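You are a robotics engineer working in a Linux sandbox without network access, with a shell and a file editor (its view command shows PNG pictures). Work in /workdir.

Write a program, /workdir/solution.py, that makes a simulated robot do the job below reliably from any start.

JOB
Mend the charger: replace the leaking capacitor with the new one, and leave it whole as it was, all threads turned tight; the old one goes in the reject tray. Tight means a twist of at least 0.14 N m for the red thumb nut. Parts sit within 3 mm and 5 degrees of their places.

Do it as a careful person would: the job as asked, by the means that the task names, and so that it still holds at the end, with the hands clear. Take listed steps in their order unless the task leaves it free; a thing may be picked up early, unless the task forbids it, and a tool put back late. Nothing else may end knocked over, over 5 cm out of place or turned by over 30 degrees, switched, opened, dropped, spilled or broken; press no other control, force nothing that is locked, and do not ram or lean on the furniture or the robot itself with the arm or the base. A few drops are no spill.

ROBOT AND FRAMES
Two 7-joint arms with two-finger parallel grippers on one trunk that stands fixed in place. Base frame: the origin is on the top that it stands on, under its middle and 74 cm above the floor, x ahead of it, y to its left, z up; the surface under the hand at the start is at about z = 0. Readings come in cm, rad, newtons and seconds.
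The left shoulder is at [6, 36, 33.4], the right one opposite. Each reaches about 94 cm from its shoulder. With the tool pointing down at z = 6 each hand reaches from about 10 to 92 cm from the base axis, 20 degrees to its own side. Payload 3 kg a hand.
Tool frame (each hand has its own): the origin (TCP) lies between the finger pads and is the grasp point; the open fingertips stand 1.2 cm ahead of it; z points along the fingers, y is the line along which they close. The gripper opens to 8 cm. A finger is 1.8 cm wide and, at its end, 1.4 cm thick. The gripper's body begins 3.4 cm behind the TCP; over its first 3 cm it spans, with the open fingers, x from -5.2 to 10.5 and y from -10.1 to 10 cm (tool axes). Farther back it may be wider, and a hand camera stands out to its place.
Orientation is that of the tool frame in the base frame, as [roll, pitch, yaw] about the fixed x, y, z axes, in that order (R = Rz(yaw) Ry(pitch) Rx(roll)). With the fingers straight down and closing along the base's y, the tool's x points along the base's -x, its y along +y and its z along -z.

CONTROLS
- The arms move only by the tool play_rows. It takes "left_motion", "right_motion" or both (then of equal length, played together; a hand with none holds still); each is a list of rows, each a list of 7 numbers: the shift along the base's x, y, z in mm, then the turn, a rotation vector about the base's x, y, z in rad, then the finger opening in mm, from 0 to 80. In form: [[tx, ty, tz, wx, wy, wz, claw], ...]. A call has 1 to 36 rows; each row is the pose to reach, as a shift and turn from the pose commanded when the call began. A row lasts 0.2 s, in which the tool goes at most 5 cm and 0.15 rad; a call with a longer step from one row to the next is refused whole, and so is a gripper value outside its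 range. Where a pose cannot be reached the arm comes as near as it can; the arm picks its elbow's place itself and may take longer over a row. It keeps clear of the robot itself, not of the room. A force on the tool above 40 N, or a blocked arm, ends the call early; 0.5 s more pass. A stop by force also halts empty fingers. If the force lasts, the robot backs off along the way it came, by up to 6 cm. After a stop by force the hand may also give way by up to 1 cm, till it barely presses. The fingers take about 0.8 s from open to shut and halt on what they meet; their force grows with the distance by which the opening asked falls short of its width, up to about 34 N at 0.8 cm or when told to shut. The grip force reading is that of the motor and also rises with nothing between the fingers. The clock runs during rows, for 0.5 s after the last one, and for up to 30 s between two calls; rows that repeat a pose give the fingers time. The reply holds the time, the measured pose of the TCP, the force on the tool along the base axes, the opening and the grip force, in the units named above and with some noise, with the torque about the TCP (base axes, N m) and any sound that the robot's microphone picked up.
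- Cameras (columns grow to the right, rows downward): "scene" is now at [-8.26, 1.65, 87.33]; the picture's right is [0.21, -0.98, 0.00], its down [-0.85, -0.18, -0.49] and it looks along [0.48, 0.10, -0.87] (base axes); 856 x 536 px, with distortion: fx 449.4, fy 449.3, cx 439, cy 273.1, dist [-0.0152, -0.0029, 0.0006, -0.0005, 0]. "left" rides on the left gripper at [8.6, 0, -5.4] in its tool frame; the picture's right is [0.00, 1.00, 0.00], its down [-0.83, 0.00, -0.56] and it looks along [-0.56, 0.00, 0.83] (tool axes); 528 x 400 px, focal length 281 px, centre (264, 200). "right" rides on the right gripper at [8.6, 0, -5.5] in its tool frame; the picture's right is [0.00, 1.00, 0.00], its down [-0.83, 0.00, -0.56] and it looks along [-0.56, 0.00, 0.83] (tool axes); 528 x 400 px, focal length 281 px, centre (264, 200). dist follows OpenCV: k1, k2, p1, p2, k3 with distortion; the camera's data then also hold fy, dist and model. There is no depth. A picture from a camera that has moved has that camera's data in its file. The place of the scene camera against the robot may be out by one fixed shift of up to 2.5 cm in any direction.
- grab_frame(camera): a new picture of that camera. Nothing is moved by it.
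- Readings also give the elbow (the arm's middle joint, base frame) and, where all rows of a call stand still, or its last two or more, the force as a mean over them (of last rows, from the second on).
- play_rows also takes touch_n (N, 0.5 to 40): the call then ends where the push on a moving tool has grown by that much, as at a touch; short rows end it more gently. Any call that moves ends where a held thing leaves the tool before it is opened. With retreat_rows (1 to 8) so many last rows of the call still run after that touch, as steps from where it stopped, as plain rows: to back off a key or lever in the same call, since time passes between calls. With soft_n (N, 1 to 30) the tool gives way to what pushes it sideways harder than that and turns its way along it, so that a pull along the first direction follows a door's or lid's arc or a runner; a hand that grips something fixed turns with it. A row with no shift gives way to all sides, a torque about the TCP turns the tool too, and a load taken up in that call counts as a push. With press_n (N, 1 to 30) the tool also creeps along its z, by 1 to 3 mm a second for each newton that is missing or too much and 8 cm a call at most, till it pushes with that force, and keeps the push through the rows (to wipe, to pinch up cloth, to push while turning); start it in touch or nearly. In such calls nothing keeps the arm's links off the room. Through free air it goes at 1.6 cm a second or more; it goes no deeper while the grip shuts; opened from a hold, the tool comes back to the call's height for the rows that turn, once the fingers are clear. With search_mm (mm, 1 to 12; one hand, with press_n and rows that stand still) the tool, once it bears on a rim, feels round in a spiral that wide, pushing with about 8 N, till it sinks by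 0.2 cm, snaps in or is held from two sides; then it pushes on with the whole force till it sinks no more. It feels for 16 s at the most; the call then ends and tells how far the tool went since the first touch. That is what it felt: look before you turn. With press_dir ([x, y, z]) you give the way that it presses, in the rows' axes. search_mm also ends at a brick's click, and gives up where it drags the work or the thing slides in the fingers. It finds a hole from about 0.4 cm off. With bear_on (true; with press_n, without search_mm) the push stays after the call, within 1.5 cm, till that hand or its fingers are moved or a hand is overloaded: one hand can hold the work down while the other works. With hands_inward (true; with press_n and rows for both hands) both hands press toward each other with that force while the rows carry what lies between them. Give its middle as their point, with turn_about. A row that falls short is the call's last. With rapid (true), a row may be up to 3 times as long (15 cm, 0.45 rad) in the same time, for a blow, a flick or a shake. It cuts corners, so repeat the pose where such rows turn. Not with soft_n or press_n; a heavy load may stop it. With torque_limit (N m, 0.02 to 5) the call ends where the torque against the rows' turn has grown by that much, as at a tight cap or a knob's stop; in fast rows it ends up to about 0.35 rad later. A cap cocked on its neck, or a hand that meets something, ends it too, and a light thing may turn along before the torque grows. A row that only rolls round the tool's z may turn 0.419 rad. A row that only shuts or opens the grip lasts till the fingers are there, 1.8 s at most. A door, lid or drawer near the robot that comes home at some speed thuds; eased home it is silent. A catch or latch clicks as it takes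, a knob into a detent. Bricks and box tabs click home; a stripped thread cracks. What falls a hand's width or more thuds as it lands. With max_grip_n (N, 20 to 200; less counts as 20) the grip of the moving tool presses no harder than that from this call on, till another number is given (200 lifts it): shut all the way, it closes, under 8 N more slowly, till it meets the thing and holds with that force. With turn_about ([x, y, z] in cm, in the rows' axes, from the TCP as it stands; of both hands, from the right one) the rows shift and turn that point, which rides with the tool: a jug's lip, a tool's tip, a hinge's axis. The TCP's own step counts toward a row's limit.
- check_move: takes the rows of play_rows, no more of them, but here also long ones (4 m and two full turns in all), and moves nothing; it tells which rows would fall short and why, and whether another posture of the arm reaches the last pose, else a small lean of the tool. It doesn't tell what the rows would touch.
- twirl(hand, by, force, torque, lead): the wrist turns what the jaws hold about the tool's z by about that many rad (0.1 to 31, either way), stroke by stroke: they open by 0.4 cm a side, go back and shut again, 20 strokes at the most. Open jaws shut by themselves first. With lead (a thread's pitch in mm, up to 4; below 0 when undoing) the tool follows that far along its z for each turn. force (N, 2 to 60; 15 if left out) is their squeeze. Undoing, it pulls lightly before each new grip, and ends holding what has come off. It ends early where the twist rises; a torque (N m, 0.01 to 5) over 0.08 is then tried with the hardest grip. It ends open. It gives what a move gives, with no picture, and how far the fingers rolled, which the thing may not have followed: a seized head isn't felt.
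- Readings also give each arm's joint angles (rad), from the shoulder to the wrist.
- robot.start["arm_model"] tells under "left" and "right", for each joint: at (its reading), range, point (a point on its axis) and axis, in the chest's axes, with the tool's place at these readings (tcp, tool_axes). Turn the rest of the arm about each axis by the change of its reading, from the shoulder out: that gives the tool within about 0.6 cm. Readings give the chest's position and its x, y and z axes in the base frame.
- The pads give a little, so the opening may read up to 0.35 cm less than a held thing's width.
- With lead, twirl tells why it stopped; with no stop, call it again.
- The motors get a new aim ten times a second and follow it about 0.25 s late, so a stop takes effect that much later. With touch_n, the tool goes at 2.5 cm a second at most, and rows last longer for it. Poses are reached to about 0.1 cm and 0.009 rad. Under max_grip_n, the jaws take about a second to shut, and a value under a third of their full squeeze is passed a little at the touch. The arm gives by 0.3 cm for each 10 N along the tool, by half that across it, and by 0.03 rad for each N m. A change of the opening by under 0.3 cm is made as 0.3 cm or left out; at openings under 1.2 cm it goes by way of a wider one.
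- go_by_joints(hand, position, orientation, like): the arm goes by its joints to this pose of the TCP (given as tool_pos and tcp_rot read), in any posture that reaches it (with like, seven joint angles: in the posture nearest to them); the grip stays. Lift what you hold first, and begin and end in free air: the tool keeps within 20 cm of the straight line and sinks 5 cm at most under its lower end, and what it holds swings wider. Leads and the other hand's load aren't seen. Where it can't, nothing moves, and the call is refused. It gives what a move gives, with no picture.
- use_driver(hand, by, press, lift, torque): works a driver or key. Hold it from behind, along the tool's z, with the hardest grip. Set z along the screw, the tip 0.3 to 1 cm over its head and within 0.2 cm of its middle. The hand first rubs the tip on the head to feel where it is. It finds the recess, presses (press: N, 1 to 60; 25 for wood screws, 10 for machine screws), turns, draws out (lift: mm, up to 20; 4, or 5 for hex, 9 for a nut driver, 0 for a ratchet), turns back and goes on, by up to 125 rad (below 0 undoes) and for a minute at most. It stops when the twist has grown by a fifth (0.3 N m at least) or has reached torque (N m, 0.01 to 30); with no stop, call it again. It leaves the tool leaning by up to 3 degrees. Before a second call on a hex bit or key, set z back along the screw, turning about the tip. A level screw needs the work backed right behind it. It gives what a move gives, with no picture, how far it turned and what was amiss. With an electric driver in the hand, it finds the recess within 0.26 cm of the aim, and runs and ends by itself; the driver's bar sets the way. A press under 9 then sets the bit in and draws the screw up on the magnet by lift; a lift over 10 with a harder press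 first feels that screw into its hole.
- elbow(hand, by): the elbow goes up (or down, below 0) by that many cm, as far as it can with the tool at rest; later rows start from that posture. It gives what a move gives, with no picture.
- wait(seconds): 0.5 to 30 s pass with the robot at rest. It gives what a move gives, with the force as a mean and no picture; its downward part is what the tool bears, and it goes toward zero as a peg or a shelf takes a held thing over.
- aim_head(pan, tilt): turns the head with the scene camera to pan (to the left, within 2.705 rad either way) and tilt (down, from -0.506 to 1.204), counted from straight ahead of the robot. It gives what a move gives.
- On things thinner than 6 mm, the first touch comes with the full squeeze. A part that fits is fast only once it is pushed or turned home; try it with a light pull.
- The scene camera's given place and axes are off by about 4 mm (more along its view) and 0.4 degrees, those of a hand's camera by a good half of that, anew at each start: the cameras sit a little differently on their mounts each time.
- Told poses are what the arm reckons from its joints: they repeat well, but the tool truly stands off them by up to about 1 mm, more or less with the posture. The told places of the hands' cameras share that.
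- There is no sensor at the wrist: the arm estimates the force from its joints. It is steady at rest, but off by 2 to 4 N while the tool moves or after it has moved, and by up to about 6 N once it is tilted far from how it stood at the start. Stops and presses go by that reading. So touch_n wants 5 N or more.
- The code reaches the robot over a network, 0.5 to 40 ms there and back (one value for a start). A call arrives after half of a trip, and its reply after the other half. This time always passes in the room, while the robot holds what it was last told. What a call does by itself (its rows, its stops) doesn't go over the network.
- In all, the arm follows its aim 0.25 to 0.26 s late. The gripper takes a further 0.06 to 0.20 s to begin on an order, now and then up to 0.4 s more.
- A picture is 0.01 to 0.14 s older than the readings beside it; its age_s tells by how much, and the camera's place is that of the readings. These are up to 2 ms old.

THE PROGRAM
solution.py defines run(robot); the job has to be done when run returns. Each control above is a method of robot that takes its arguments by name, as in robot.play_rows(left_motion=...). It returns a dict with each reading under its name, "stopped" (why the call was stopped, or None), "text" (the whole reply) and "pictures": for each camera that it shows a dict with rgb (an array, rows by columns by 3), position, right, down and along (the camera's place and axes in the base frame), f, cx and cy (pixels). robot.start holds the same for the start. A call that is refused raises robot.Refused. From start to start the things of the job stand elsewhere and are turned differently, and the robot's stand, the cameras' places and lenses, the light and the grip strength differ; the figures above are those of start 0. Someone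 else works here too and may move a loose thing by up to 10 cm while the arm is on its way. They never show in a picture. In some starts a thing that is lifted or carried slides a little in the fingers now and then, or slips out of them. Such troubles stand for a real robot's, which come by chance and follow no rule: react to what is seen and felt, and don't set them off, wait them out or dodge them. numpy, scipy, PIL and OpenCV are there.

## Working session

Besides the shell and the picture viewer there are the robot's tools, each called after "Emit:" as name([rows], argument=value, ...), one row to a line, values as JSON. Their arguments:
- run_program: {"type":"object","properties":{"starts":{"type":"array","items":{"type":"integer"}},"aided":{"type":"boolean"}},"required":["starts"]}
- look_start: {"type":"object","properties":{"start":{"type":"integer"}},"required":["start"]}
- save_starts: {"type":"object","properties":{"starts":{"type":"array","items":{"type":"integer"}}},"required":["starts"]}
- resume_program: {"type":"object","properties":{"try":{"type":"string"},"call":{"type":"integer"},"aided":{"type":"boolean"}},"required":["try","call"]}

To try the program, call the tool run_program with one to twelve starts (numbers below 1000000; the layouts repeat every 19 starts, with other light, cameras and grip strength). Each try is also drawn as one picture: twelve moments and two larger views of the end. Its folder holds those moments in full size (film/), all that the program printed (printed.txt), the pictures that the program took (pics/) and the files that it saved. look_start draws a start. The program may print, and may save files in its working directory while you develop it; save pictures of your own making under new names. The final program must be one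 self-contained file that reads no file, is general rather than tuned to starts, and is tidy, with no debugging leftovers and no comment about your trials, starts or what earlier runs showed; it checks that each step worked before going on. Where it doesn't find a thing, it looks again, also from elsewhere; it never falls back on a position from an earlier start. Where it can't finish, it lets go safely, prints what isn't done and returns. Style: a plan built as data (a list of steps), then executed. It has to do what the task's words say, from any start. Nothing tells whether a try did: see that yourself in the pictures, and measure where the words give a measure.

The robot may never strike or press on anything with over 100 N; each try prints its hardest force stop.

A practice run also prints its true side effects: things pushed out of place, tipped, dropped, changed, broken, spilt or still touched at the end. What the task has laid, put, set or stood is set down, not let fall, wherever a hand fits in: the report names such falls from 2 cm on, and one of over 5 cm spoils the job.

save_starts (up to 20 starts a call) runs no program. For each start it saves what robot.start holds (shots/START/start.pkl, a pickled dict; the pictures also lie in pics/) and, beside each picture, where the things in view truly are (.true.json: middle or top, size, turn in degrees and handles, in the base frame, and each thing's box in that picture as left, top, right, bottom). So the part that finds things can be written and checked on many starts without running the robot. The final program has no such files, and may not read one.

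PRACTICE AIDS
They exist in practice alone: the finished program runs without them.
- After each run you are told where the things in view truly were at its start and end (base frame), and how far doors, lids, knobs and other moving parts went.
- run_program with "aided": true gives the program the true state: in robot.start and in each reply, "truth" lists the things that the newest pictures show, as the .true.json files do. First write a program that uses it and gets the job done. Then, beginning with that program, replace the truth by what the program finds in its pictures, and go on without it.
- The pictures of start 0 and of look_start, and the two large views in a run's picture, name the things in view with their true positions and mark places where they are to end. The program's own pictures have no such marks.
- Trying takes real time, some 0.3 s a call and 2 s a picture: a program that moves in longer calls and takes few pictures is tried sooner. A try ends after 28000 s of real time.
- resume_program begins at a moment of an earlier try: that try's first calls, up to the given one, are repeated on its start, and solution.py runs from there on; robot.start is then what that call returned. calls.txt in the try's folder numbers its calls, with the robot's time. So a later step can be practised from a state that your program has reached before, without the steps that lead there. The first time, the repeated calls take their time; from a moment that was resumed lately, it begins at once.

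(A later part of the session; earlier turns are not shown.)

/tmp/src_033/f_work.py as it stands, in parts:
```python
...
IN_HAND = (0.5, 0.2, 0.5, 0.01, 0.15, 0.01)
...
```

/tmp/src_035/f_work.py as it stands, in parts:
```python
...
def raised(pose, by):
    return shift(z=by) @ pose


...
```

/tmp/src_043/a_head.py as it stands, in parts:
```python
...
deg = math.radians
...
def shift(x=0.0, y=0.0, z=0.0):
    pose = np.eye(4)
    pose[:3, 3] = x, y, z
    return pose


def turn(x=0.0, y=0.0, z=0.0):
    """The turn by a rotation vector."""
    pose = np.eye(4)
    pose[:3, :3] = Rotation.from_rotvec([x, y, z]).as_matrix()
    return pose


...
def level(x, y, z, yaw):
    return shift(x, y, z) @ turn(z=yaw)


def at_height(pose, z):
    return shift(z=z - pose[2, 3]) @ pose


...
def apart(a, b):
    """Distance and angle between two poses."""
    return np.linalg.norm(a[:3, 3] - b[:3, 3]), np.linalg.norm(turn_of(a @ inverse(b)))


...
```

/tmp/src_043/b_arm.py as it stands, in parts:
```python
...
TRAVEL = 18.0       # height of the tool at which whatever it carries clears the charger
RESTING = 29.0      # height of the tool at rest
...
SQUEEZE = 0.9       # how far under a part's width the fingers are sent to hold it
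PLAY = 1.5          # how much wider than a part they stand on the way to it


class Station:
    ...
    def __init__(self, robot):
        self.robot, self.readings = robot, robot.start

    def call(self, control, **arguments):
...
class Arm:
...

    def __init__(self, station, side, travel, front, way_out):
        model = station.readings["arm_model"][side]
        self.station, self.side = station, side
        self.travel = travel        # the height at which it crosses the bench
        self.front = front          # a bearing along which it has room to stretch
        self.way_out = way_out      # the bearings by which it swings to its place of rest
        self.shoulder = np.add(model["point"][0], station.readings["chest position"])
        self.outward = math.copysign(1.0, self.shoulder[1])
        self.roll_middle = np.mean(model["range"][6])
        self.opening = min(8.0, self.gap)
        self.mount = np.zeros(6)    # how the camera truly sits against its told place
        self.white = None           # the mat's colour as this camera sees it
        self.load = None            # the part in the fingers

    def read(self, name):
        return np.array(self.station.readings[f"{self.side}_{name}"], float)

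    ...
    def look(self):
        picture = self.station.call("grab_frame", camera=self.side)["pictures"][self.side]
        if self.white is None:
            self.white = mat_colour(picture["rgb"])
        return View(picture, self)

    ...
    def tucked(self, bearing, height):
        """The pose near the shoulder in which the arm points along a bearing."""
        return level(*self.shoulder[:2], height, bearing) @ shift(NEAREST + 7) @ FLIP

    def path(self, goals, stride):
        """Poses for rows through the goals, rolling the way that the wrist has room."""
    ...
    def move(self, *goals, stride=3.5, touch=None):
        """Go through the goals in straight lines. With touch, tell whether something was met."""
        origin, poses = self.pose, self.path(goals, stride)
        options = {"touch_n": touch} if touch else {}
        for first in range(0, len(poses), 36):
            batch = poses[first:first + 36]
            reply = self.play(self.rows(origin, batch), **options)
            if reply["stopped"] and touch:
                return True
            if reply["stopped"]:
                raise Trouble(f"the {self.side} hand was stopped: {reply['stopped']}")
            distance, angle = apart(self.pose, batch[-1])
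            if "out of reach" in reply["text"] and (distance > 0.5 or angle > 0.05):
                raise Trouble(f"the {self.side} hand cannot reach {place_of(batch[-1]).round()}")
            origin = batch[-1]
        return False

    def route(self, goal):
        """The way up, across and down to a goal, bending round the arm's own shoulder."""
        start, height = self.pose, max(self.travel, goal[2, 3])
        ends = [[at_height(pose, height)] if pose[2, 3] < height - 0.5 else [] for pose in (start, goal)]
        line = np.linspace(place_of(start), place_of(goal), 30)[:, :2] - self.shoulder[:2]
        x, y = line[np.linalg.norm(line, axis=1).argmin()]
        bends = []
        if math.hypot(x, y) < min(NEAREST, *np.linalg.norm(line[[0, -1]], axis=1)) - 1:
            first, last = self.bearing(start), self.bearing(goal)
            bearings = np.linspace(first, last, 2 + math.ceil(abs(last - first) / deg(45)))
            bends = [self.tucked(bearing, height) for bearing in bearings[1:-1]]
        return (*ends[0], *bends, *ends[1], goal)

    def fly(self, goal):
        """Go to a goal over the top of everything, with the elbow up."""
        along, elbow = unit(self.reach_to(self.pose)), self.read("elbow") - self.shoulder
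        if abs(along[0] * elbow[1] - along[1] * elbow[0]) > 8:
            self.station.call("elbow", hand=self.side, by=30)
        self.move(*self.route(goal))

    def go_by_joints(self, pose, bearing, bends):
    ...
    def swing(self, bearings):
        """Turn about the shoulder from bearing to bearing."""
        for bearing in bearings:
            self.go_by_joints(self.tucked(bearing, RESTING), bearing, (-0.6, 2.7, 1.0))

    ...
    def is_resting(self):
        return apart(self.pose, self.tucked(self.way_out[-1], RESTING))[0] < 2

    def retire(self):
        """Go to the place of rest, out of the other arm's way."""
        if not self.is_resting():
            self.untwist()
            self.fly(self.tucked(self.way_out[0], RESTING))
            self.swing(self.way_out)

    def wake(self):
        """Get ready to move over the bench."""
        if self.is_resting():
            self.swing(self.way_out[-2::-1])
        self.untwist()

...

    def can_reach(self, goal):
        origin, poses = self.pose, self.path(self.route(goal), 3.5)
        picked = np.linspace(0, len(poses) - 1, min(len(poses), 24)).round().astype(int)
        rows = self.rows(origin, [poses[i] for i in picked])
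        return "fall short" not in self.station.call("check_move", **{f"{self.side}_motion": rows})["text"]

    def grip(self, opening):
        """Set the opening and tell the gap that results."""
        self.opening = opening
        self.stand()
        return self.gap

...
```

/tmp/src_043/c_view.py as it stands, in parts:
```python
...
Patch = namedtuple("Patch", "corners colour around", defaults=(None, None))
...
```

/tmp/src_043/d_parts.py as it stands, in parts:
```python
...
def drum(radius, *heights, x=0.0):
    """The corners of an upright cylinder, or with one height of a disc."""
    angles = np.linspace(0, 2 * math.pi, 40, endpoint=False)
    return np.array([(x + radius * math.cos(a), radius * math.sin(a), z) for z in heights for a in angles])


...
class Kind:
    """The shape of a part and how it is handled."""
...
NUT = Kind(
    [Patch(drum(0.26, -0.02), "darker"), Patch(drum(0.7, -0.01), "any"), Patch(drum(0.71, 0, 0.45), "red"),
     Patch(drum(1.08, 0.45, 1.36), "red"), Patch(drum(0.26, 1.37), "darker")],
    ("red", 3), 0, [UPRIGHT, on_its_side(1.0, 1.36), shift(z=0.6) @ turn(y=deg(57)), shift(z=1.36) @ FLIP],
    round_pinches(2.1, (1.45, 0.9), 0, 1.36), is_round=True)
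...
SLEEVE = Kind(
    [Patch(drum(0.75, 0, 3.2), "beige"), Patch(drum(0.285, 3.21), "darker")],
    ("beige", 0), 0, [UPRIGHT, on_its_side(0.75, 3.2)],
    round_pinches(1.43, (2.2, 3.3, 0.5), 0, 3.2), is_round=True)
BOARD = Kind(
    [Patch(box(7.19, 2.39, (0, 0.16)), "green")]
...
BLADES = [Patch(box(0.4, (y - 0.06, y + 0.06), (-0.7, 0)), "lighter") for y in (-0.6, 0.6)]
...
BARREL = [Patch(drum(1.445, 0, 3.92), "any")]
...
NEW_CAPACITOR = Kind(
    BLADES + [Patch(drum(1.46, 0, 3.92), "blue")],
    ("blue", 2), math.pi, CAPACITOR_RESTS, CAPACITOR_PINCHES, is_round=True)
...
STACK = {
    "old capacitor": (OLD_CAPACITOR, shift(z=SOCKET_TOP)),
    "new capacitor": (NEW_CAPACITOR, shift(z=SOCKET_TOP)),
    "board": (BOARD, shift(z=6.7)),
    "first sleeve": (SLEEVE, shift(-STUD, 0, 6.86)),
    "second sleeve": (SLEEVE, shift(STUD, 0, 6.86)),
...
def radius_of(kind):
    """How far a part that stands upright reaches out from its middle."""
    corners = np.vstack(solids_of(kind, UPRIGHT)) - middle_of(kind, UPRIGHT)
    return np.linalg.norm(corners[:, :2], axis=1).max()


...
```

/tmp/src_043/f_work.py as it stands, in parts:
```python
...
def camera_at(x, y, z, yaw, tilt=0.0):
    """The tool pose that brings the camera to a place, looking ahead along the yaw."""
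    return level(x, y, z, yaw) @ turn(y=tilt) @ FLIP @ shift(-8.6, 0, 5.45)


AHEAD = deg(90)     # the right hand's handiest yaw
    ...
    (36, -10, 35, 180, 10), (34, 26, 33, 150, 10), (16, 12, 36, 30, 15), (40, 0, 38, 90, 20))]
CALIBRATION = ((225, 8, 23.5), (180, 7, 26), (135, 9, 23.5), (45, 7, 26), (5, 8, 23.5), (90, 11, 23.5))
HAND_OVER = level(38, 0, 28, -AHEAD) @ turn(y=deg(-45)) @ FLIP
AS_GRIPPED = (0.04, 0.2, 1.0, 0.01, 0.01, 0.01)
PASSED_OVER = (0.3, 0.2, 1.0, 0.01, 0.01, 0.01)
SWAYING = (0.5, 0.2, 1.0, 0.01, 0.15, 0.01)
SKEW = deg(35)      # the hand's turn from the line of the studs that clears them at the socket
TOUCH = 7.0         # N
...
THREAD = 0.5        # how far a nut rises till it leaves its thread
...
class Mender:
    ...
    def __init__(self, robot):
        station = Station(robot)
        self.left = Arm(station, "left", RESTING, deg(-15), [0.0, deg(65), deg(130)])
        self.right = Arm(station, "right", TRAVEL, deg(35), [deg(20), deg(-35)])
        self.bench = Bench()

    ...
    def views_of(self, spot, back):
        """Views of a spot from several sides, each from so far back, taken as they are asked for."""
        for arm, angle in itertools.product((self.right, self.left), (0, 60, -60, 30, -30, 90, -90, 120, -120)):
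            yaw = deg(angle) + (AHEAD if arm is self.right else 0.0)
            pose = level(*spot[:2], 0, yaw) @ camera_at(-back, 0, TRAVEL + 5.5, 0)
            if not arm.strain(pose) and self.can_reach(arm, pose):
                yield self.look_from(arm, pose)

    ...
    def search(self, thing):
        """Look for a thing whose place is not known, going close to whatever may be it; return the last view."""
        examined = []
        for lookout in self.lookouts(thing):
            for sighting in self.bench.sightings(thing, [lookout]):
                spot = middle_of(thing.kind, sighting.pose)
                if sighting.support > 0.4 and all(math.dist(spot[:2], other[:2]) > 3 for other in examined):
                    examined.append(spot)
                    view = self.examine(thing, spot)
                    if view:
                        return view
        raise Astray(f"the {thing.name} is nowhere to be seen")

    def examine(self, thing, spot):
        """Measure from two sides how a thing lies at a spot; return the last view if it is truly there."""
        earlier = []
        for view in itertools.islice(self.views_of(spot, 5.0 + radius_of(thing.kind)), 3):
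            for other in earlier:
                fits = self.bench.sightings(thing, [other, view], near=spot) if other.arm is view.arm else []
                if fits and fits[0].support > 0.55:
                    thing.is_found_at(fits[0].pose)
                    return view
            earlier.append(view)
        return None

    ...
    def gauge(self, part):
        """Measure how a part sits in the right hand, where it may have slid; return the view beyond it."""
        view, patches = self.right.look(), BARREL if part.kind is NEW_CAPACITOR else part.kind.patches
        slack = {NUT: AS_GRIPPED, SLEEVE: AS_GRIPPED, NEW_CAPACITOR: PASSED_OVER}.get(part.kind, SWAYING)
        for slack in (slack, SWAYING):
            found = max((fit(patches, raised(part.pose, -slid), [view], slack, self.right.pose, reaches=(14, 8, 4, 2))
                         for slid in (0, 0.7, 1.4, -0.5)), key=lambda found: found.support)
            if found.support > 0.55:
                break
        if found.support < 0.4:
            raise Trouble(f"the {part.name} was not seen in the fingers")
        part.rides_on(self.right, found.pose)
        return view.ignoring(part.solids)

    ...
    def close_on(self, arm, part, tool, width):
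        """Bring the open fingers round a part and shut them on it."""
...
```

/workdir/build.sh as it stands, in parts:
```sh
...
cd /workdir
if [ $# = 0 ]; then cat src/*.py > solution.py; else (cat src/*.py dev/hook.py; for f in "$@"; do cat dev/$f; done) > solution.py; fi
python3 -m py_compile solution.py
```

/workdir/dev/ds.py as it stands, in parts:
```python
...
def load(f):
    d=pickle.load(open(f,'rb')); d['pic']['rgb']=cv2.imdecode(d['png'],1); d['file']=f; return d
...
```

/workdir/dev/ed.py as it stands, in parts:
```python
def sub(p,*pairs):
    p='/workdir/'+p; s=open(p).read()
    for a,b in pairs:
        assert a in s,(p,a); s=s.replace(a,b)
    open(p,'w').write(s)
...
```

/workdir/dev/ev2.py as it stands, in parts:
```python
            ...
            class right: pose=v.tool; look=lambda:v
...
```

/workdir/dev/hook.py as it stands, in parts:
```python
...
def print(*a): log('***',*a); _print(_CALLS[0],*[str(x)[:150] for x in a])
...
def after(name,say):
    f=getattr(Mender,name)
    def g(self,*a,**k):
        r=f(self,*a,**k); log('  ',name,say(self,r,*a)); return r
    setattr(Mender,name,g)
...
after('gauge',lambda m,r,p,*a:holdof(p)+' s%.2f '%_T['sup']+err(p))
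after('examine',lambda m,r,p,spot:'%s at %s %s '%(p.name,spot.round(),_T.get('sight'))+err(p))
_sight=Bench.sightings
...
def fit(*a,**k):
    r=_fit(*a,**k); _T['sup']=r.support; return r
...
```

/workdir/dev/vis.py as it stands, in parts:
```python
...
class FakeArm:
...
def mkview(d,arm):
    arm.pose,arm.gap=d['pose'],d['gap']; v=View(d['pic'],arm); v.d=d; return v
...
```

View /tmp/m.png

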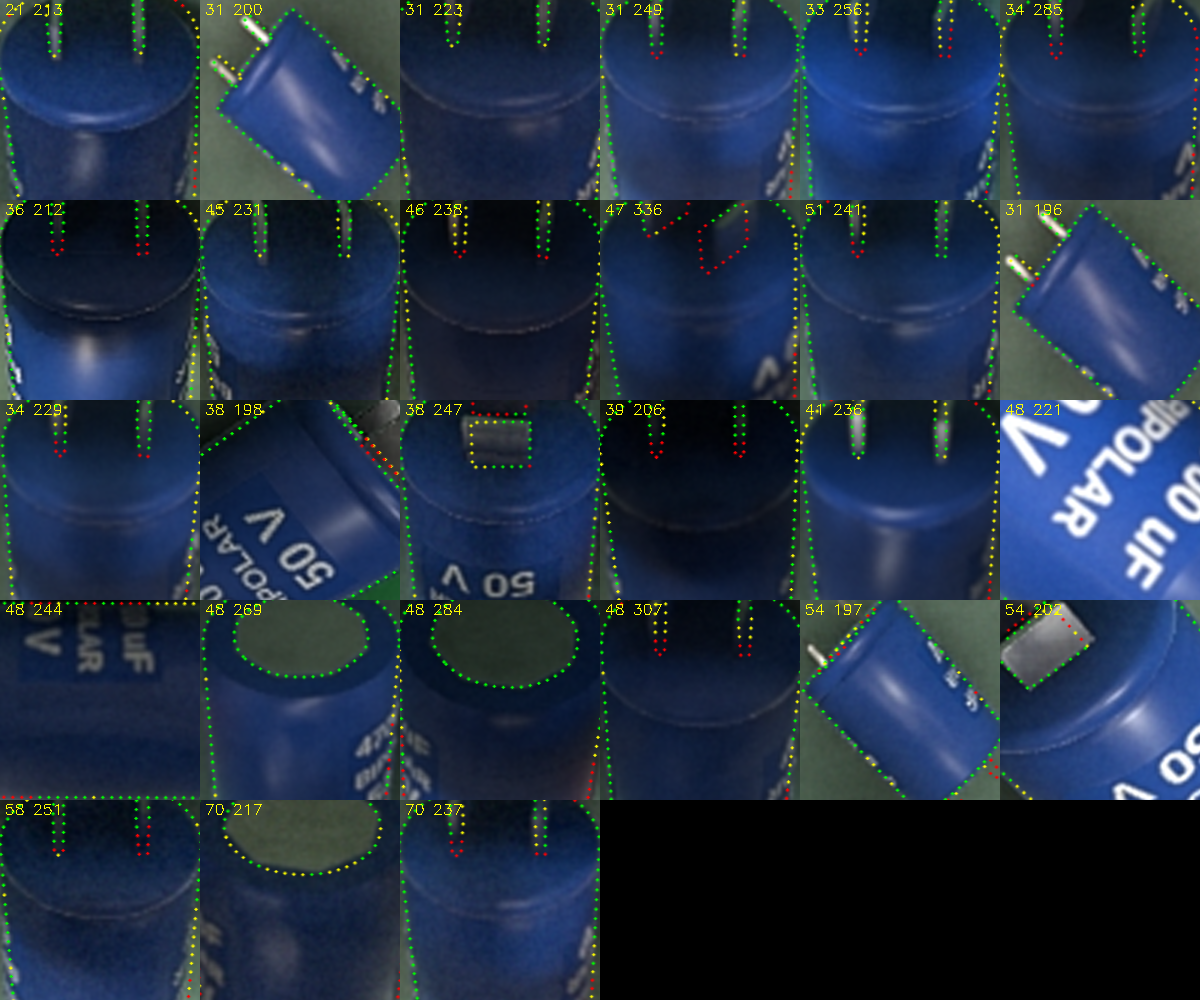

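```bash
cd /workdir && cat > /tmp/e1.py <<'EOF'
exec(open('/workdir/dev/ed.py').read())
sub('src/d_parts.py',
('''    BLADES + [Patch(drum(1.46, 0, 3.92), "blue")],''','''    BLADES + [Patch(drum(1.46, 0, 3.92), "blue"), Patch(drum(1.0, 3.93), "lighter")],'''),
('''BOARD = Kind(''','''SLEEVE_IN_SHADE = [SLEEVE.patches[0]._replace(colour="any"), SLEEVE.patches[1]]
BOARD = Kind('''))
sub('src/b_arm.py',
('''PLAY = 1.5          # how much wider than a part they stand on the way to it
''','''PLAY = 1.5          # how much wider than a part they stand on the way to it
HUB = (26.0, 2.0)   # a place over which either hand has room to turn and to rise
'''),
('''    def __init__(self, station, side, travel, front, way_out):''','''    def __init__(self, station, side, travel, front, way_out, stretch):'''),
('''        self.roll_middle =''','''        self.rest = self.tucked(way_out[-1], RESTING) @ shift(-stretch)
        self.roll_middle ='''),
('''    def route(self, goal):
        """The way up, across and down to a goal, bending round the arm's own shoulder."""
        start, height = self.pose, max(self.travel, goal[2, 3])
''','''    def route(self, start, goal):
        """The way up, across and down to a goal, bending round the arm's own shoulder."""
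        height = max(self.travel, goal[2, 3])
'''),
('''    def fly(self, goal):''','''    def open_route(self, goal):
        """A route that the arm can follow to a goal, if need be by way of the hub; None if there is none."""
        start = self.pose
        inward, outward = (shift(*HUB - pose[:2, 3]) @ at_height(pose, max(self.travel, z))
                           for pose, z in ((start, 0), (goal, goal[2, 3])))
        for route in (self.route(start, goal), (*self.route(start, inward), outward, *self.route(outward, goal))):
            poses = self.path(route, 3.5)
            picked = np.linspace(0, len(poses) - 1, min(len(poses), 36)).round().astype(int)
            rows = self.rows(start, [poses[i] for i in picked])
            if "fall short" not in self.station.call("check_move", **{f"{self.side}_motion": rows})["text"]:
                return route
        return None

    def can_reach(self, goal):
        return self.open_route(goal) is not None

    def fly(self, goal):'''),
('''        self.move(*self.route(goal))
''','''        self.move(*self.open_route(goal) or self.route(self.pose, goal))
'''),
('''        return apart(self.pose, self.tucked(self.way_out[-1], RESTING))[0] < 2''','''        return apart(self.pose, self.rest)[0] < 2'''),
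('''        """Go to the place of rest, out of the other arm's way."""''','''        """Go to the place of rest, with the hand and the elbow out of the other arm's way."""'''),
('''            self.swing(self.way_out)
''','''            self.swing(self.way_out)
            self.move(self.rest)
'''),
('''            self.swing(self.way_out[-2::-1])''','''            self.move(self.tucked(self.way_out[-1], RESTING))
            self.swing(self.way_out[-2::-1])'''),
('''    def can_reach(self, goal):
        origin, poses = self.pose, self.path(self.route(goal), 3.5)
        picked = np.linspace(0, len(poses) - 1, min(len(poses), 24)).round().astype(int)
        rows = self.rows(origin, [poses[i] for i in picked])
        return "fall short" not in self.station.call("check_move", **{f"{self.side}_motion": rows})["text"]

''',''))
sub('src/f_work.py',
('''[0.0, deg(65), deg(130)])''','''[0.0, deg(65), deg(130)], stretch=14.0)'''),
('''[deg(20), deg(-35)])''','''[deg(20), deg(-35)], stretch=0.0)'''),
('''SKEW = deg(35) ''','''IN_HAND = {NUT: (NUT.patches, AS_GRIPPED), SLEEVE: (SLEEVE_IN_SHADE, AS_GRIPPED), NEW_CAPACITOR: (BARREL, PASSED_OVER)}
SKEW = deg(35) '''),
('''        """Views of a spot from several sides, each from so far back, taken as they are asked for."""
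        for arm, angle in itertools.product((self.right, self.left), (0, 60, -60, 30, -30, 90, -90, 120, -120)):
            yaw = deg(angle) + (AHEAD if arm is self.right else 0.0)
            pose = level(*spot[:2], 0, yaw) @ camera_at(-back, 0, TRAVEL + 5.5, 0)
''','''        """Views of a spot from several sides, steep ones first, taken as they are asked for."""
        for arm, slant, angle in itertools.product((self.right, self.left), (0, 15, 30), SIDES):
            yaw = deg(angle) + (AHEAD if arm is self.right else 0.0)
            pose = level(*spot[:2], 0, yaw) @ turn(y=-deg(slant)) @ camera_at(-back, 0, TRAVEL + 5.5, 0)
            pose = at_height(pose, TRAVEL)
'''),
('''CALIBRATION = ''','''SIDES = (0, 60, -60, 30, -30, 90, -90, 120, -120)
CALIBRATION = '''),
('''                    view = self.examine(thing, spot)''','''                    view = self.examine(thing, spot, lookout)'''),
('''    def examine(self, thing, spot):''','''    def examine(self, thing, spot, lookout):'''),
('''        for view in itertools.islice(self.views_of(spot, 5.0 + radius_of(thing.kind)), 3):
            for other''','''        for view in itertools.chain(itertools.islice(self.views_of(spot, 5.0 + radius_of(thing.kind)), 3), [lookout]):
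            for other'''),
('''        view, patches = self.right.look(), BARREL if part.kind is NEW_CAPACITOR else part.kind.patches
        slack = {NUT: AS_GRIPPED, SLEEVE: AS_GRIPPED, NEW_CAPACITOR: PASSED_OVER}.get(part.kind, SWAYING)
        for slack in (slack, SWAYING):
            found = max((fit(patches, raised(part.pose, -slid), [view], slack, self.right.pose, reaches=(14, 8, 4, 2))
                         for slid in (0, 0.7, 1.4, -0.5)), key=lambda found: found.support)
            if found.support > 0.55:
                break
''','''        view, (patches, usual) = self.right.look(), IN_HAND.get(part.kind, (part.kind.patches, SWAYING))
        plain, swayed = (
            max((fit(patches, raised(part.pose, -slid), [view], slack, self.right.pose, reaches=(14, 8, 4, 2))
                 for slid in (0, 0.7, 1.4, -0.5)), key=lambda found: found.support) for slack in (usual, SWAYING))
        found = swayed if swayed.support > plain.support + 0.2 else plain
'''),
('''            if reply["stopped"]:
                part.offset = raised(part.seat, THREAD)
                if "still held" not in reply["text"]:
                    arm.grip(part.kind.width + PLAY)
                    self.close_on(arm, part, raised(grasp, THREAD), part.kind.width)
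                return
''','''            if reply["stopped"]:
                if "still held" not in reply["text"]:
                    arm.grip(part.kind.width + PLAY)
                    self.close_on(arm, part, raised(grasp, THREAD), part.kind.width)
                part.offset = raised(part.seat, max(THREAD, arm.pose[2, 3] - grasp[2, 3]))
                return
'''))
sub('dev/hook.py',("after('examine',lambda m,r,p,spot:","after('examine',lambda m,r,p,spot,lo:"))
EOF
python3 /tmp/e1.py && ./build.sh full.py && cat > dev/ga.py <<'EOF'
exec(open('/workdir/dev/vis.py').read())
from ds import load
from collections import defaultdict
G=defaultdict(list)
for r in sorted(glob.glob('runs/043_*')+glob.glob('runs/035_*')):
    for f in sorted(glob.glob(r+'/v*.pkl')):
        d=pickle.load(open(f,'rb'))
        if not d['tag'].startswith('gauge/') or 'state' not in d or d['step']<10: continue
        held=[k for k,(c,o) in d['state']['things'].items() if c=='right']
        if not held: continue
        kind=STACK[held[0]][0]
        if kind not in IN_HAND: continue
        d=load(f); a=FakeArm(); a.mount,a.white=d['mount'],d['white']; v=mkview(d,a); pose=v.tool@d['state']['things'][held[0]][1]
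        p,u=IN_HAND[kind]; s=[max(fit(p,raised(pose,-s),[v],k,v.tool,reaches=(14,8,4,2)).support for s in (0,.7,1.4,-.5)) for k in(u,SWAYING)]
        G[held[0].split()[1]].append('%.2f%+.2f'%(s[0],s[1]-s[0]))
for k,x in G.items(): print(k,' '.join(sorted(x)))
EOF
python3 dev/ga.py
```

```text
capacitor 0.73-0.03 0.75+0.04 0.77+0.08 0.77+0.12 0.77-0.01 0.78+0.02 0.80+0.01 0.80+0.07 0.81+0.00 0.82+0.09 0.83+0.02 0.83-0.02 0.83-0.04 0.84+0.00 0.84-0.03 0.85+0.03 0.85-0.03 0.88+0.04 0.88-0.04 0.88-0.04
sleeve 0.86+0.03 0.86-0.00 0.87+0.00 0.90+0.01 0.90+0.02 0.90+0.03 0.90+0.04 0.91+0.03 0.91+0.04 0.91-0.00 0.91-0.01 0.91-0.01 0.92+0.00 0.92+0.00 0.92+0.01 0.92-0.01 0.93+0.00 0.93+0.03 0.93+0.03 0.93-0.01 0.94+0.00 0.94+0.01 0.94-0.02 0.95+0.00 0.95+0.00 0.95+0.00 0.95+0.01 0.95+0.02 0.95-0.01 0.95-0.03 0.96+0.00 0.96-0.02 0.97+0.00 0.97+0.01 0.97-0.01 0.97-0.02 0.97-0.03 0.98+0.00 0.99-0.01
nut 0.66+0.05 0.74+0.07 0.78+0.00 0.78+0.01 0.78-0.00 0.79+0.03 0.80+0.09 0.80-0.03 0.80-0.04 0.82+0.02 0.82-0.00 0.83+0.01 0.83+0.06 0.83-0.04 0.84+0.03 0.84+0.03 0.84-0.04 0.86+0.00 0.86+0.07 0.86-0.10 0.87+0.06 0.87-0.04 0.87-0.05 0.88-0.01 0.89+0.00 0.89+0.01 0.90+0.00 0.90+0.00 0.90-0.01 0.91+0.00 0.91-0.01 0.91-0.06 0.95-0.03
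```

Emit:
run_program(starts=[42,44,54,31,59,60,61,62,63,64,65,66], aided=true)

```text
start 42: the program ran to its end; ended at 355 s after 186 calls; force stops 0; side effects: none; picture: runs/045_start42/film.png
truly, at the start (base frame, cm): regulator board middle [22.8, 20.0, 7.9], turned -90.0 degrees; slotted guard middle [22.8, 20.0, 9.5], turned -90.0 degrees; new capacitor middle [15.2, -2.1, 1.5], turned 16.0 degrees; red thumb nut middle [22.8, 25.8, 10.9], turned -90.0 degrees; red thumb nut middle [22.8, 14.2, 10.9], turned -90.0 degrees; reject tray top [29.2, -1.9, 0.4], turned 74.0 degrees; charger leaflet middle [49.5, 22.4, 13.3], turned -80.0 degrees; charger middle [26.0, 20.0, 5.6], turned -90.0 degrees; reject tray middle [29.2, -1.9, 1.4], turned -106.0 degrees
truly, at the end (base frame, cm): regulator board middle [21.2, 18.6, 7.9], turned -92.0 degrees; slotted guard middle [21.2, 18.6, 9.5], turned -92.0 degrees; new capacitor middle [15.2, -2.1, 1.5], turned 16.0 degrees; red thumb nut middle [21.4, 24.4, 10.9], turned -92.0 degrees; red thumb nut middle [20.9, 12.8, 11.4], turned 41.0 degrees; reject tray top [29.2, -1.9, 0.4], turned 74.0 degrees; wiring chart middle [54.9, -43.0, 13.3], turned -90.0 degrees
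71 While trying to undo the first thumb nut: the first nut slipped out of the fingers.
94 While trying to undo the first thumb nut: the first nut slipped out of the fingers.
115 While trying to undo the first thumb nut: the first nut slipped out of the fingers.
136 While trying to undo the first thumb nut: the first nut slipped out of the fingers.
158 While trying to undo the first thumb nut: the first nut slipped out of the fingers.
181 While trying to undo the first thumb nut: the first nut slipped out of the fingers.
181 Not done: undo the first thumb nut; undo the second thumb nut; lift off the guard; lift off the first sleeve; lift off the second sleeve; lift off the

start 44: the program ran to its end; ended at 1095 s after 563 calls; force stops 0; side effects: none; picture: runs/045_start44/film.png
truly, at the start (base frame, cm): regulator board middle [27.8, 15.0, 7.9], turned -90.0 degrees; slotted guard middle [27.8, 15.0, 9.5], turned -90.0 degrees; new capacitor middle [26.6, 30.3, 1.5], turned 42.0 degrees; red thumb nut middle [27.8, 20.8, 10.9], turned -90.0 degrees; red thumb nut middle [27.8, 9.2, 10.9], turned -90.0 degrees; leaking capacitor middle [27.8, 15.0, 4.2], turned -90.0 degrees; reject tray top [33.1, -2.4, 0.4], turned 77.0 degrees; charger leaflet middle [51.6, 6.3, 13.3], turned -90.0 degrees; reject tray middle [33.1, -2.4, 1.4], turned -103.0 degrees; charger middle [31.0, 15.0, 5.6], turned -90.0 degrees; red plug middle [31.3, -26.2, 0.7], turned -20.0 degrees; yellow plug middle [27.6, -23.4, 0.7], turned -20.0 degrees; capacitor holder middle [15.5, 2.7, 0.6], turned -126.0 degrees; black plug middle [23.7, -24.2, 0.7], turned -20.0 degrees
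truly, at the end (base frame, cm): regulator board middle [14.0, 15.9, 2.9], turned -90.0 degrees; spacer sleeve middle [14.0, -7.2, 1.6], turned -90.0 degrees; spacer sleeve middle [23.1, -3.1, 1.6], turned -90.0 degrees; slotted guard middle [14.0, 15.9, 0.8], turned -90.0 degrees; new capacitor middle [24.0, -11.0, 1.5], turned 90.0 degrees; red thumb nut middle [29.0, -16.0, 0.7], turned 85.0 degrees; red thumb nut middle [21.0, -6.9, 0.7], turned -112.0 degrees; leaking capacitor middle [31.4, -2.9, 1.9], turned -84.0 degrees; reject tray top [33.0, -2.4, 0.4], turned 77.0 degrees; wiring chart middle [59.9, -48.0, 13.3], turned -90.0 degrees; red plug middle [31.3, -26.2, 0.7], turned -20.0 degrees; yellow plug middle [27.6, -23.4, 0.7], turned -20.0 degrees; black plug middle [23.7, -24.2, 0.7], turned -20.0 degrees; white plug middle [20.0, -25.4, 0.7], turned -20.0 degrees
285 While trying to plug in the new capacitor: the blades of the new capacitor were not seen.
335 While trying to plug in the new capacitor: the blades of the new capacitor were not seen.
385 While trying to plug in the new capacitor: the blades of the new capacitor were not seen.
437 While trying to plug in the new capacitor: the blades of the new capacitor were not seen.
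487 While trying to plug in the new capacitor: the blades of the new capacitor were not seen.
537 While trying to plug in the new capacitor: the blades of the new capacitor were not seen.
537 Not done: plug in the new capacitor; put the board back; put the second sleeve back; put the first sleeve back; put the guard back; turn the second th

start 54: the program ran to its end; ended at 1681 s after 697 calls; force stops 0; side effects: none; picture: runs/045_start54/film.png
truly, at the start (base frame, cm): regulator board middle [22.8, 20.0, 7.9], turned -90.0 degrees; slotted guard middle [22.8, 20.0, 9.5], turned -90.0 degrees; new capacitor middle [11.3, 17.3, 1.5], turned -106.0 degrees; red thumb nut middle [22.8, 25.8, 10.9], turned -90.0 degrees; red thumb nut middle [22.8, 14.2, 10.9], turned -90.0 degrees; reject tray top [27.9, -0.5, 0.4], turned 86.0 degrees; charger leaflet middle [46.4, 26.0, 13.3], turned -87.0 degrees; reject tray middle [27.9, -0.5, 1.4], turned -94.0 degrees
truly, at the end (base frame, cm): regulator board middle [22.7, 20.1, 7.9], turned -91.0 degrees; slotted guard middle [22.8, 20.1, 9.4], turned -91.0 degrees; new capacitor middle [22.7, 20.1, 4.2], turned -91.0 degrees; red thumb nut middle [22.8, 25.8, 10.9], turned -161.0 degrees; red thumb nut middle [22.7, 14.2, 10.9], turned 78.0 degrees; leaking capacitor middle [28.0, -0.4, 1.9], turned 94.0 degrees; reject tray top [27.9, -0.5, 0.4], turned 86.0 degrees; wiring chart middle [54.9, -43.0, 13.3], turned -90.0 degrees
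298 While trying to plug in the new capacitor: the fingers met something on their way to the new capacitor.
321 While trying to plug in the new capacitor: the fingers met something on their way to the new capacitor.
346 While trying to plug in the new capacitor: the fingers met something on their way to the new capacitor.
697 The charger is mended.

start 31: the program ran to its end; ended at 1254 s after 551 calls; force stops 0; side effects: none; picture: runs/045_start31/film.png
truly, at the start (base frame, cm): regulator board middle [32.8, 20.0, 7.9], turned -90.0 degrees; spacer sleeve middle [32.8, 25.8, 8.5], turned -90.0 degrees; slotted guard middle [32.8, 20.0, 9.5], turned -90.0 degrees; new capacitor middle [23.8, 24.5, 1.5], turned -41.0 degrees; red thumb nut middle [32.8, 25.8, 10.9], turned -90.0 degrees; red thumb nut middle [32.8, 14.2, 10.9], turned -90.0 degrees; leaking capacitor middle [32.8, 20.0, 4.2], turned -90.0 degrees; reject tray top [43.1, -0.6, 0.4], turned 95.0 degrees; charger leaflet middle [61.9, 18.5, 13.3], turned -86.0 degrees; reject tray middle [43.1, -0.6, 1.4], turned -85.0 degrees; charger middle [36.0, 20.0, 5.6], turned -90.0 degrees; capacitor holder middle [30.6, -0.7, 0.6], turned -75.0 degrees
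truly, at the end (base frame, cm): regulator board middle [32.8, 20.1, 7.9], turned -90.0 degrees; slotted guard middle [32.8, 20.1, 9.4], turned -90.0 degrees; new capacitor middle [32.7, 20.0, 4.2], turned 90.0 degrees; red thumb nut middle [32.7, 25.8, 10.9], turned 70.0 degrees; red thumb nut middle [32.7, 14.2, 10.9], turned 39.0 degrees; leaking capacitor middle [42.1, 0.6, 1.9], turned 102.0 degrees; reject tray top [43.1, -0.6, 0.4], turned 95.0 degrees; wiring chart middle [64.9, -43.0, 13.3], turned -90.0 degrees
551 The charger is mended.

start 59: the program ran to its end; ended at 1227 s after 519 calls; force stops 0; side effects: none; picture: runs/045_start59/film.png
truly, at the start (base frame, cm): regulator board middle [32.8, 15.0, 7.9], turned -90.0 degrees; slotted guard middle [32.8, 15.0, 9.5], turned -90.0 degrees; new capacitor middle [25.0, -8.3, 1.5], turned 135.0 degrees; red thumb nut middle [32.8, 20.8, 10.9], turned -90.0 degrees; red thumb nut middle [32.8, 9.2, 10.9], turned -90.0 degrees; leaking capacitor middle [32.8, 15.0, 4.2], turned -90.0 degrees; reject tray top [41.8, -3.3, 0.4], turned 97.0 degrees; charger leaflet middle [59.4, 10.5, 13.3], turned -90.0 degrees; reject tray middle [41.8, -3.3, 1.4], turned -83.0 degrees; charger middle [36.0, 15.0, 5.6], turned -90.0 degrees; red plug middle [36.3, -26.2, 0.7], turned -20.0 degrees; yellow plug middle [32.6, -23.4, 0.7], turned -20.0 degrees
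truly, at the end (base frame, cm): regulator board middle [32.6, 15.0, 7.9], turned -90.0 degrees; spacer sleeve middle [32.6, 9.2, 8.5], turned -91.0 degrees; slotted guard middle [32.6, 15.0, 9.4], turned -90.0 degrees; new capacitor middle [32.6, 14.9, 4.2], turned 89.0 degrees; red thumb nut middle [32.6, 20.7, 10.9], turned 75.0 degrees; red thumb nut middle [32.6, 9.1, 10.9], turned 74.0 degrees; leaking capacitor middle [40.7, -2.8, 1.9], turned -74.0 degrees; reject tray top [41.8, -3.3, 0.4], turned 97.0 degrees; wiring chart middle [64.9, -48.0, 13.3], turned -90.0 degrees; red plug middle [36.3, -26.2, 0.7], turned -20.0 degrees; white plug middle [25.0, -25.4, 0.7], turned -20.0 degrees; black plug middle [28.7, -24.2, 0.7], turned -20.0 degrees; yellow plug middle [32.6, -23.4, 0.7], turned -20.0 degrees
519 The charger is mended.

start 60: the program ran to its end; ended at 980 s after 594 calls; force stops 0; side effects: none; picture: runs/045_start60/film.png
truly, at the start (base frame, cm): regulator board middle [22.8, 15.0, 7.9], turned -90.0 degrees; slotted guard middle [22.8, 15.0, 9.5], turned -90.0 degrees; new capacitor middle [12.1, 14.3, 1.5], turned -30.0 degrees; red thumb nut middle [22.8, 20.8, 10.9], turned -90.0 degrees; red thumb nut middle [22.8, 9.2, 10.9], turned -90.0 degrees; leaking capacitor middle [22.8, 15.0, 4.2], turned -90.0 degrees; reject tray top [32.5, -3.2, 0.4], turned 92.0 degrees; charger leaflet middle [52.4, 20.7, 13.3], turned -88.0 degrees; reject tray middle [32.5, -3.2, 1.4], turned -88.0 degrees; charger middle [26.0, 15.0, 5.6], turned -90.0 degrees
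truly, at the end (base frame, cm): regulator board middle [22.7, 15.0, 7.9], turned -89.0 degrees; spacer sleeve middle [22.7, 20.7, 8.5], turned -85.0 degrees; spacer sleeve middle [22.8, 9.2, 8.5], turned -90.0 degrees; slotted guard middle [22.5, 39.6, 0.8], turned -135.0 degrees; new capacitor middle [22.8, 14.9, 4.2], turned 89.0 degrees; red thumb nut middle [26.8, -18.5, 0.7], turned 143.0 degrees; red thumb nut middle [13.0, -7.1, 0.7], turned 67.0 degrees; leaking capacitor middle [30.3, -4.6, 1.9], turned 10.0 degrees; reject tray top [32.5, -3.2, 0.4], turned 92.0 degrees; wiring chart middle [54.9, -48.0, 13.3], turned -90.0 degrees; red plug middle [26.3, -26.2, 0.7], turned -20.0 degrees
66 While trying to undo the first thumb nut: the first nut slipped out of the fingers.
89 While trying to undo the first thumb nut: the first nut is stuck.
150 While trying to undo the second thumb nut: the second nut slipped out of the fingers.
495 While trying to put the guard back: the guard slipped out of the fingers.
515 While trying to put the guard back: neither hand can get at the guard.
544 While trying to put the guard back: neither hand can get at the guard.
573 While trying to put the guard back: neither hand can get at the guard.
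581 While trying to put the guard back: neither hand can get at the guard.
589 While trying to put the guard back: neither hand can get at the guard.
589 Not done: put the guard back; turn the second thumb nut tight; turn the first thumb nut tight; take the hands away.

start 61: the program ran to its end; ended at 832 s after 400 calls; force stops 0; side effects: regulator is still touched; picture: runs/045_start61/film.png
truly, at the start (base frame, cm): regulator board middle [22.8, 20.0, 7.9], turned -90.0 degrees; slotted guard middle [22.8, 20.0, 9.5], turned -90.0 degrees; new capacitor middle [15.2, -2.1, 1.5], turned 16.0 degrees; red thumb nut middle [22.8, 25.8, 10.9], turned -90.0 degrees; red thumb nut middle [22.8, 14.2, 10.9], turned -90.0 degrees; leaking capacitor middle [22.8, 20.0, 4.2], turned -90.0 degrees; reject tray top [29.2, -1.9, 0.4], turned 74.0 degrees; charger leaflet middle [49.5, 22.4, 13.3], turned -81.0 degrees; reject tray middle [29.2, -1.9, 1.4], turned -106.0 degrees
truly, at the end (base frame, cm): regulator board middle [26.8, 38.0, 6.9], turned -120.0 degrees; spacer sleeve middle [13.1, -7.1, 1.6], turned -90.0 degrees; spacer sleeve middle [27.0, -10.0, 1.6], turned -90.0 degrees; slotted guard middle [26.9, 37.9, 0.8], turned -119.0 degrees; new capacitor middle [22.8, 20.0, 4.2], turned 90.0 degrees; red thumb nut middle [17.0, 6.1, 0.7], turned -168.0 degrees; red thumb nut middle [20.0, -9.0, 0.7], turned 144.0 degrees; leaking capacitor middle [29.0, -2.4, 1.9], turned 6.0 degrees; reject tray top [29.2, -1.9, 0.4], turned 74.0 degrees; charger middle [26.0, 20.0, 5.6], turned -90.0 degrees; charger leaflet middle [49.5, 22.4, 13.3], turned -81.0 degrees; capacitor holder middle [13.4, 12.0, 0.6], turned -56.0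 degrees; wiring chart middle [54.9, -43.0, 13.3], turned -90.0 degrees; reject tray middle [29.2, -1.9, 1.4], turned -106.0 degrees
334 While trying to put the board back: the guard is not where it was.
340 While trying to put the board back: the guard is not where it was.
346 While trying to put the board back: the guard is not where it was.
352 While trying to put the board back: the guard is not where it was.
358 While trying to put the board back: the guard is not where it was.
364 While trying to put the board back: the guard is not where it was.
364 Not done: put the board back; put the second sleeve back; put the first sleeve back; put the guard back; turn the second thumb nut tight; turn the fir
370 While trying to let go: the guard is not where it was.
376 While trying to let go: the guard is not where it was.
382 While trying to let go: the guard is not where it was.
388 While trying to let go: the guard is not where it was.
394 While trying to let go: the guard is not where it was.
400 While trying to let go: the guard is not where it was.

start 62: the program ran to its end; ended at 1399 s after 540 calls; force stops 0; side effects: none; picture: runs/045_start62/film.png
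truly, at the start (base frame, cm): regulator board middle [22.8, 15.0, 7.9], turned -90.0 degrees; slotted guard middle [22.8, 15.0, 9.5], turned -90.0 degrees; new capacitor middle [12.5, -9.7, 1.5], turned 101.0 degrees; red thumb nut middle [22.8, 20.8, 10.9], turned -90.0 degrees; red thumb nut middle [22.8, 9.2, 10.9], turned -90.0 degrees; leaking capacitor middle [22.8, 15.0, 4.2], turned -90.0 degrees; reject tray top [29.3, -5.5, 0.4], turned 84.0 degrees; charger leaflet middle [49.1, 6.4, 13.3], turned -81.0 degrees; reject tray middle [29.3, -5.5, 1.4], turned -96.0 degrees; red plug middle [26.3, -26.2, 0.7], turned -20.0 degrees; wiring chart middle [54.9, -48.0, 13.3], turned -90.0 degrees
truly, at the end (base frame, cm): regulator board middle [22.7, 15.0, 7.9], turned -89.0 degrees; spacer sleeve middle [22.7, 9.1, 8.5], turned -89.0 degrees; slotted guard middle [22.7, 14.9, 9.4], turned -90.0 degrees; new capacitor middle [22.7, 14.9, 4.2], turned 90.0 degrees; red thumb nut middle [22.7, 20.7, 10.9], turned 87.0 degrees; red thumb nut middle [22.7, 9.1, 10.9], turned 89.0 degrees; leaking capacitor middle [30.1, -6.1, 1.9], turned 16.0 degrees; reject tray top [29.3, -5.5, 0.4], turned 84.0 degrees; wiring chart middle [54.9, -48.0, 13.3], turned -90.0 degrees; red plug middle [26.3, -26.2, 0.7], turned -20.0 degrees
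540 The charger is mended.

start 63: the program ran to its end; ended at 1255 s after 550 calls; force stops 0; side effects: none; picture: runs/045_start63/film.png
truly, at the start (base frame, cm): regulator board middle [27.8, 15.0, 7.9], turned -90.0 degrees; slotted guard middle [27.8, 15.0, 9.5], turned -90.0 degrees; new capacitor middle [26.6, 30.3, 1.5], turned 42.0 degrees; red thumb nut middle [27.8, 20.8, 10.9], turned -90.0 degrees; red thumb nut middle [27.8, 9.2, 10.9], turned -90.0 degrees; leaking capacitor middle [27.8, 15.0, 4.2], turned -90.0 degrees; reject tray top [33.1, -2.4, 0.4], turned 77.0 degrees; charger leaflet middle [51.6, 6.3, 13.3], turned -90.0 degrees; charger middle [31.0, 15.0, 5.6], turned -90.0 degrees; reject tray middle [33.1, -2.4, 1.4], turned -103.0 degrees
truly, at the end (base frame, cm): regulator board middle [27.6, 14.9, 7.9], turned -90.0 degrees; slotted guard middle [27.6, 14.8, 9.4], turned -90.0 degrees; new capacitor middle [27.5, 14.9, 4.3], turned 90.0 degrees; red thumb nut middle [27.6, 20.7, 10.9], turned 58.0 degrees; red thumb nut middle [27.6, 9.1, 10.9], turned 76.0 degrees; leaking capacitor middle [32.2, -2.3, 1.9], turned -86.0 degrees; reject tray top [33.1, -2.4, 0.4], turned 77.0 degrees; wiring chart middle [59.9, -48.0, 13.3], turned -90.0 degrees; red plug middle [31.3, -26.2, 0.7], turned -20.0 degrees; yellow plug middle [27.6, -23.4, 0.7], turned -20.0 degrees; black plug middle [23.7, -24.2, 0.7], turned -20.0 degrees; white plug middle [20.0, -25.4, 0.7], turned -20.0 degrees
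550 The charger is mended.

start 64: the program ran to its end; ended at 1278 s after 588 calls; force stops 0; side effects: none; picture: runs/045_start64/film.png
truly, at the start (base frame, cm): regulator board middle [32.8, 15.0, 7.9], turned -90.0 degrees; slotted guard middle [32.8, 15.0, 9.5], turned -90.0 degrees; new capacitor middle [18.4, 9.8, 1.5], turned 77.0 degrees; red thumb nut middle [32.8, 20.8, 10.9], turned -90.0 degrees; red thumb nut middle [32.8, 9.2, 10.9], turned -90.0 degrees; leaking capacitor middle [32.8, 15.0, 4.2], turned -90.0 degrees; reject tray top [40.2, -3.4, 0.4], turned 89.0 degrees; charger leaflet middle [59.1, 11.1, 13.3], turned -85.0 degrees; reject tray middle [40.2, -3.4, 1.4], turned -91.0 degrees; charger middle [36.0, 15.0, 5.6], turned -90.0 degrees; capacitor holder middle [30.5, 0.4, 0.6], turned -102.0 degrees
truly, at the end (base frame, cm): regulator board middle [32.6, 15.0, 7.9], turned -90.0 degrees; spacer sleeve middle [32.7, 20.8, 8.5], turned -92.0 degrees; slotted guard middle [32.5, 15.0, 9.4], turned -90.0 degrees; new capacitor middle [32.6, 15.0, 4.2], turned 90.0 degrees; red thumb nut middle [32.6, 20.7, 10.9], turned 79.0 degrees; red thumb nut middle [32.6, 9.1, 10.9], turned 57.0 degrees; leaking capacitor middle [39.9, -2.1, 1.9], turned -88.0 degrees; reject tray top [40.2, -3.4, 0.4], turned 89.0 degrees; wiring chart middle [64.9, -48.0, 13.3], turned -90.0 degrees; red plug middle [36.3, -26.2, 0.7], turned -20.0 degrees; white plug middle [25.0, -25.4, 0.7], turned -20.0 degrees; black plug middle [28.7, -24.2, 0.7], turned -20.0 degrees; yellow plug middle [32.6, -23.4, 0.7], turned -20.0 degrees
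398 While trying to put the guard back: the guard does not go down.
425 While trying to put the guard back: the guard slipped out of the fingers.
588 The charger is mended.

start 65: the program ran to its end; ended at 1457 s after 687 calls; force stops 0; side effects: none; picture: runs/045_start65/film.png
truly, at the start (base frame, cm): regulator board middle [27.8, 20.0, 7.9], turned -90.0 degrees; slotted guard middle [27.8, 20.0, 9.5], turned -90.0 degrees; new capacitor middle [11.7, 13.9, 1.5], turned -145.0 degrees; red thumb nut middle [27.8, 25.8, 10.9], turned -90.0 degrees; red thumb nut middle [27.8, 14.2, 10.9], turned -90.0 degrees; reject tray top [32.8, 2.9, 0.4], turned 95.0 degrees; charger leaflet middle [53.2, 13.8, 13.3], turned -98.0 degrees; charger middle [31.0, 20.0, 5.6], turned -90.0 degrees; reject tray middle [32.8, 2.9, 1.4], turned -85.0 degrees
truly, at the end (base frame, cm): regulator board middle [27.6, 20.2, 7.9], turned -90.0 degrees; slotted guard middle [27.6, 20.2, 9.4], turned -90.0 degrees; new capacitor middle [27.7, 20.1, 4.2], turned 90.0 degrees; red thumb nut middle [27.8, 25.9, 10.9], turned 75.0 degrees; red thumb nut middle [27.7, 14.3, 10.9], turned 123.0 degrees; leaking capacitor middle [31.8, 3.5, 1.9], turned -73.0 degrees; reject tray top [32.8, 2.9, 0.4], turned 95.0 degrees; wiring chart middle [59.9, -43.0, 13.3], turned -90.0 degrees
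276 While trying to plug in the new capacitor: the fingers met something on their way to the new capacitor.
333 While trying to plug in the new capacitor: the fingers met something on their way to the new capacitor.
614 While trying to turn the first thumb nut tight: the first nut slipped out of the fingers.
687 The charger is mended.

start 66: the program ran to its end; ended at 993 s after 543 calls; force stops 0; side effects: none; picture: runs/045_start66/film.png
truly, at the start (base frame, cm): regulator board middle [32.8, 25.0, 7.9], turned -90.0 degrees; spacer sleeve middle [32.8, 30.8, 8.5], turned -90.0 degrees; slotted guard middle [32.8, 25.0, 9.5], turned -90.0 degrees; new capacitor middle [20.2, 21.4, 1.5], turned 86.0 degrees; red thumb nut middle [32.8, 30.8, 10.9], turned -90.0 degrees; red thumb nut middle [32.8, 19.2, 10.9], turned -90.0 degrees; leaking capacitor middle [32.8, 25.0, 4.2], turned -90.0 degrees; reject tray top [39.5, 6.7, 0.4], turned 72.0 degrees; charger leaflet middle [61.2, 26.4, 13.3], turned -93.0 degrees; reject tray middle [39.5, 6.7, 1.4], turned -108.0 degrees; charger middle [36.0, 25.0, 5.6], turned -90.0 degrees; capacitor holder middle [28.5, 4.9, 0.6], turned -78.0 degrees; red plug middle [36.3, -16.2, 0.7], turned -20.0 degrees; yellow plug middle [32.6, -13.4, 0.7], turned -20.0 degrees
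truly, at the end (base frame, cm): regulator board middle [18.0, -5.1, 1.3], turned -90.0 degrees; spacer sleeve middle [27.1, 10.9, 1.6], turned -91.0 degrees; spacer sleeve middle [27.0, -7.1, 1.6], turned -92.0 degrees; slotted guard middle [14.0, 12.0, 0.8], turned -90.0 degrees; new capacitor middle [32.0, -3.1, 1.5], turned 90.0 degrees; red thumb nut middle [25.0, -2.0, 0.7], turned 143.0 degrees; red thumb nut middle [40.0, -4.0, 0.7], turned 131.0 degrees; leaking capacitor middle [40.7, 7.3, 1.9], turned -9.0 degrees; reject tray top [39.5, 6.7, 0.4], turned 72.0 degrees; wiring chart middle [64.9, -38.0, 13.3], turned -90.0 degrees
273 While trying to plug in the new capacitor: the new capacitor is not where it was.
325 While trying to plug in the new capacitor: the new capacitor is not where it was.
379 While trying to plug in the new capacitor: the new capacitor is not where it was.
432 While trying to plug in the new capacitor: the new capacitor is not where it was.
484 While trying to plug in the new capacitor: the new capacitor is not where it was.
536 While trying to plug in the new capacitor: the new capacitor is not where it was.
536 Not done: plug in the new capacitor; put the board back; put the second sleeve back; put the first sleeve back; put the guard back; turn the second th
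```

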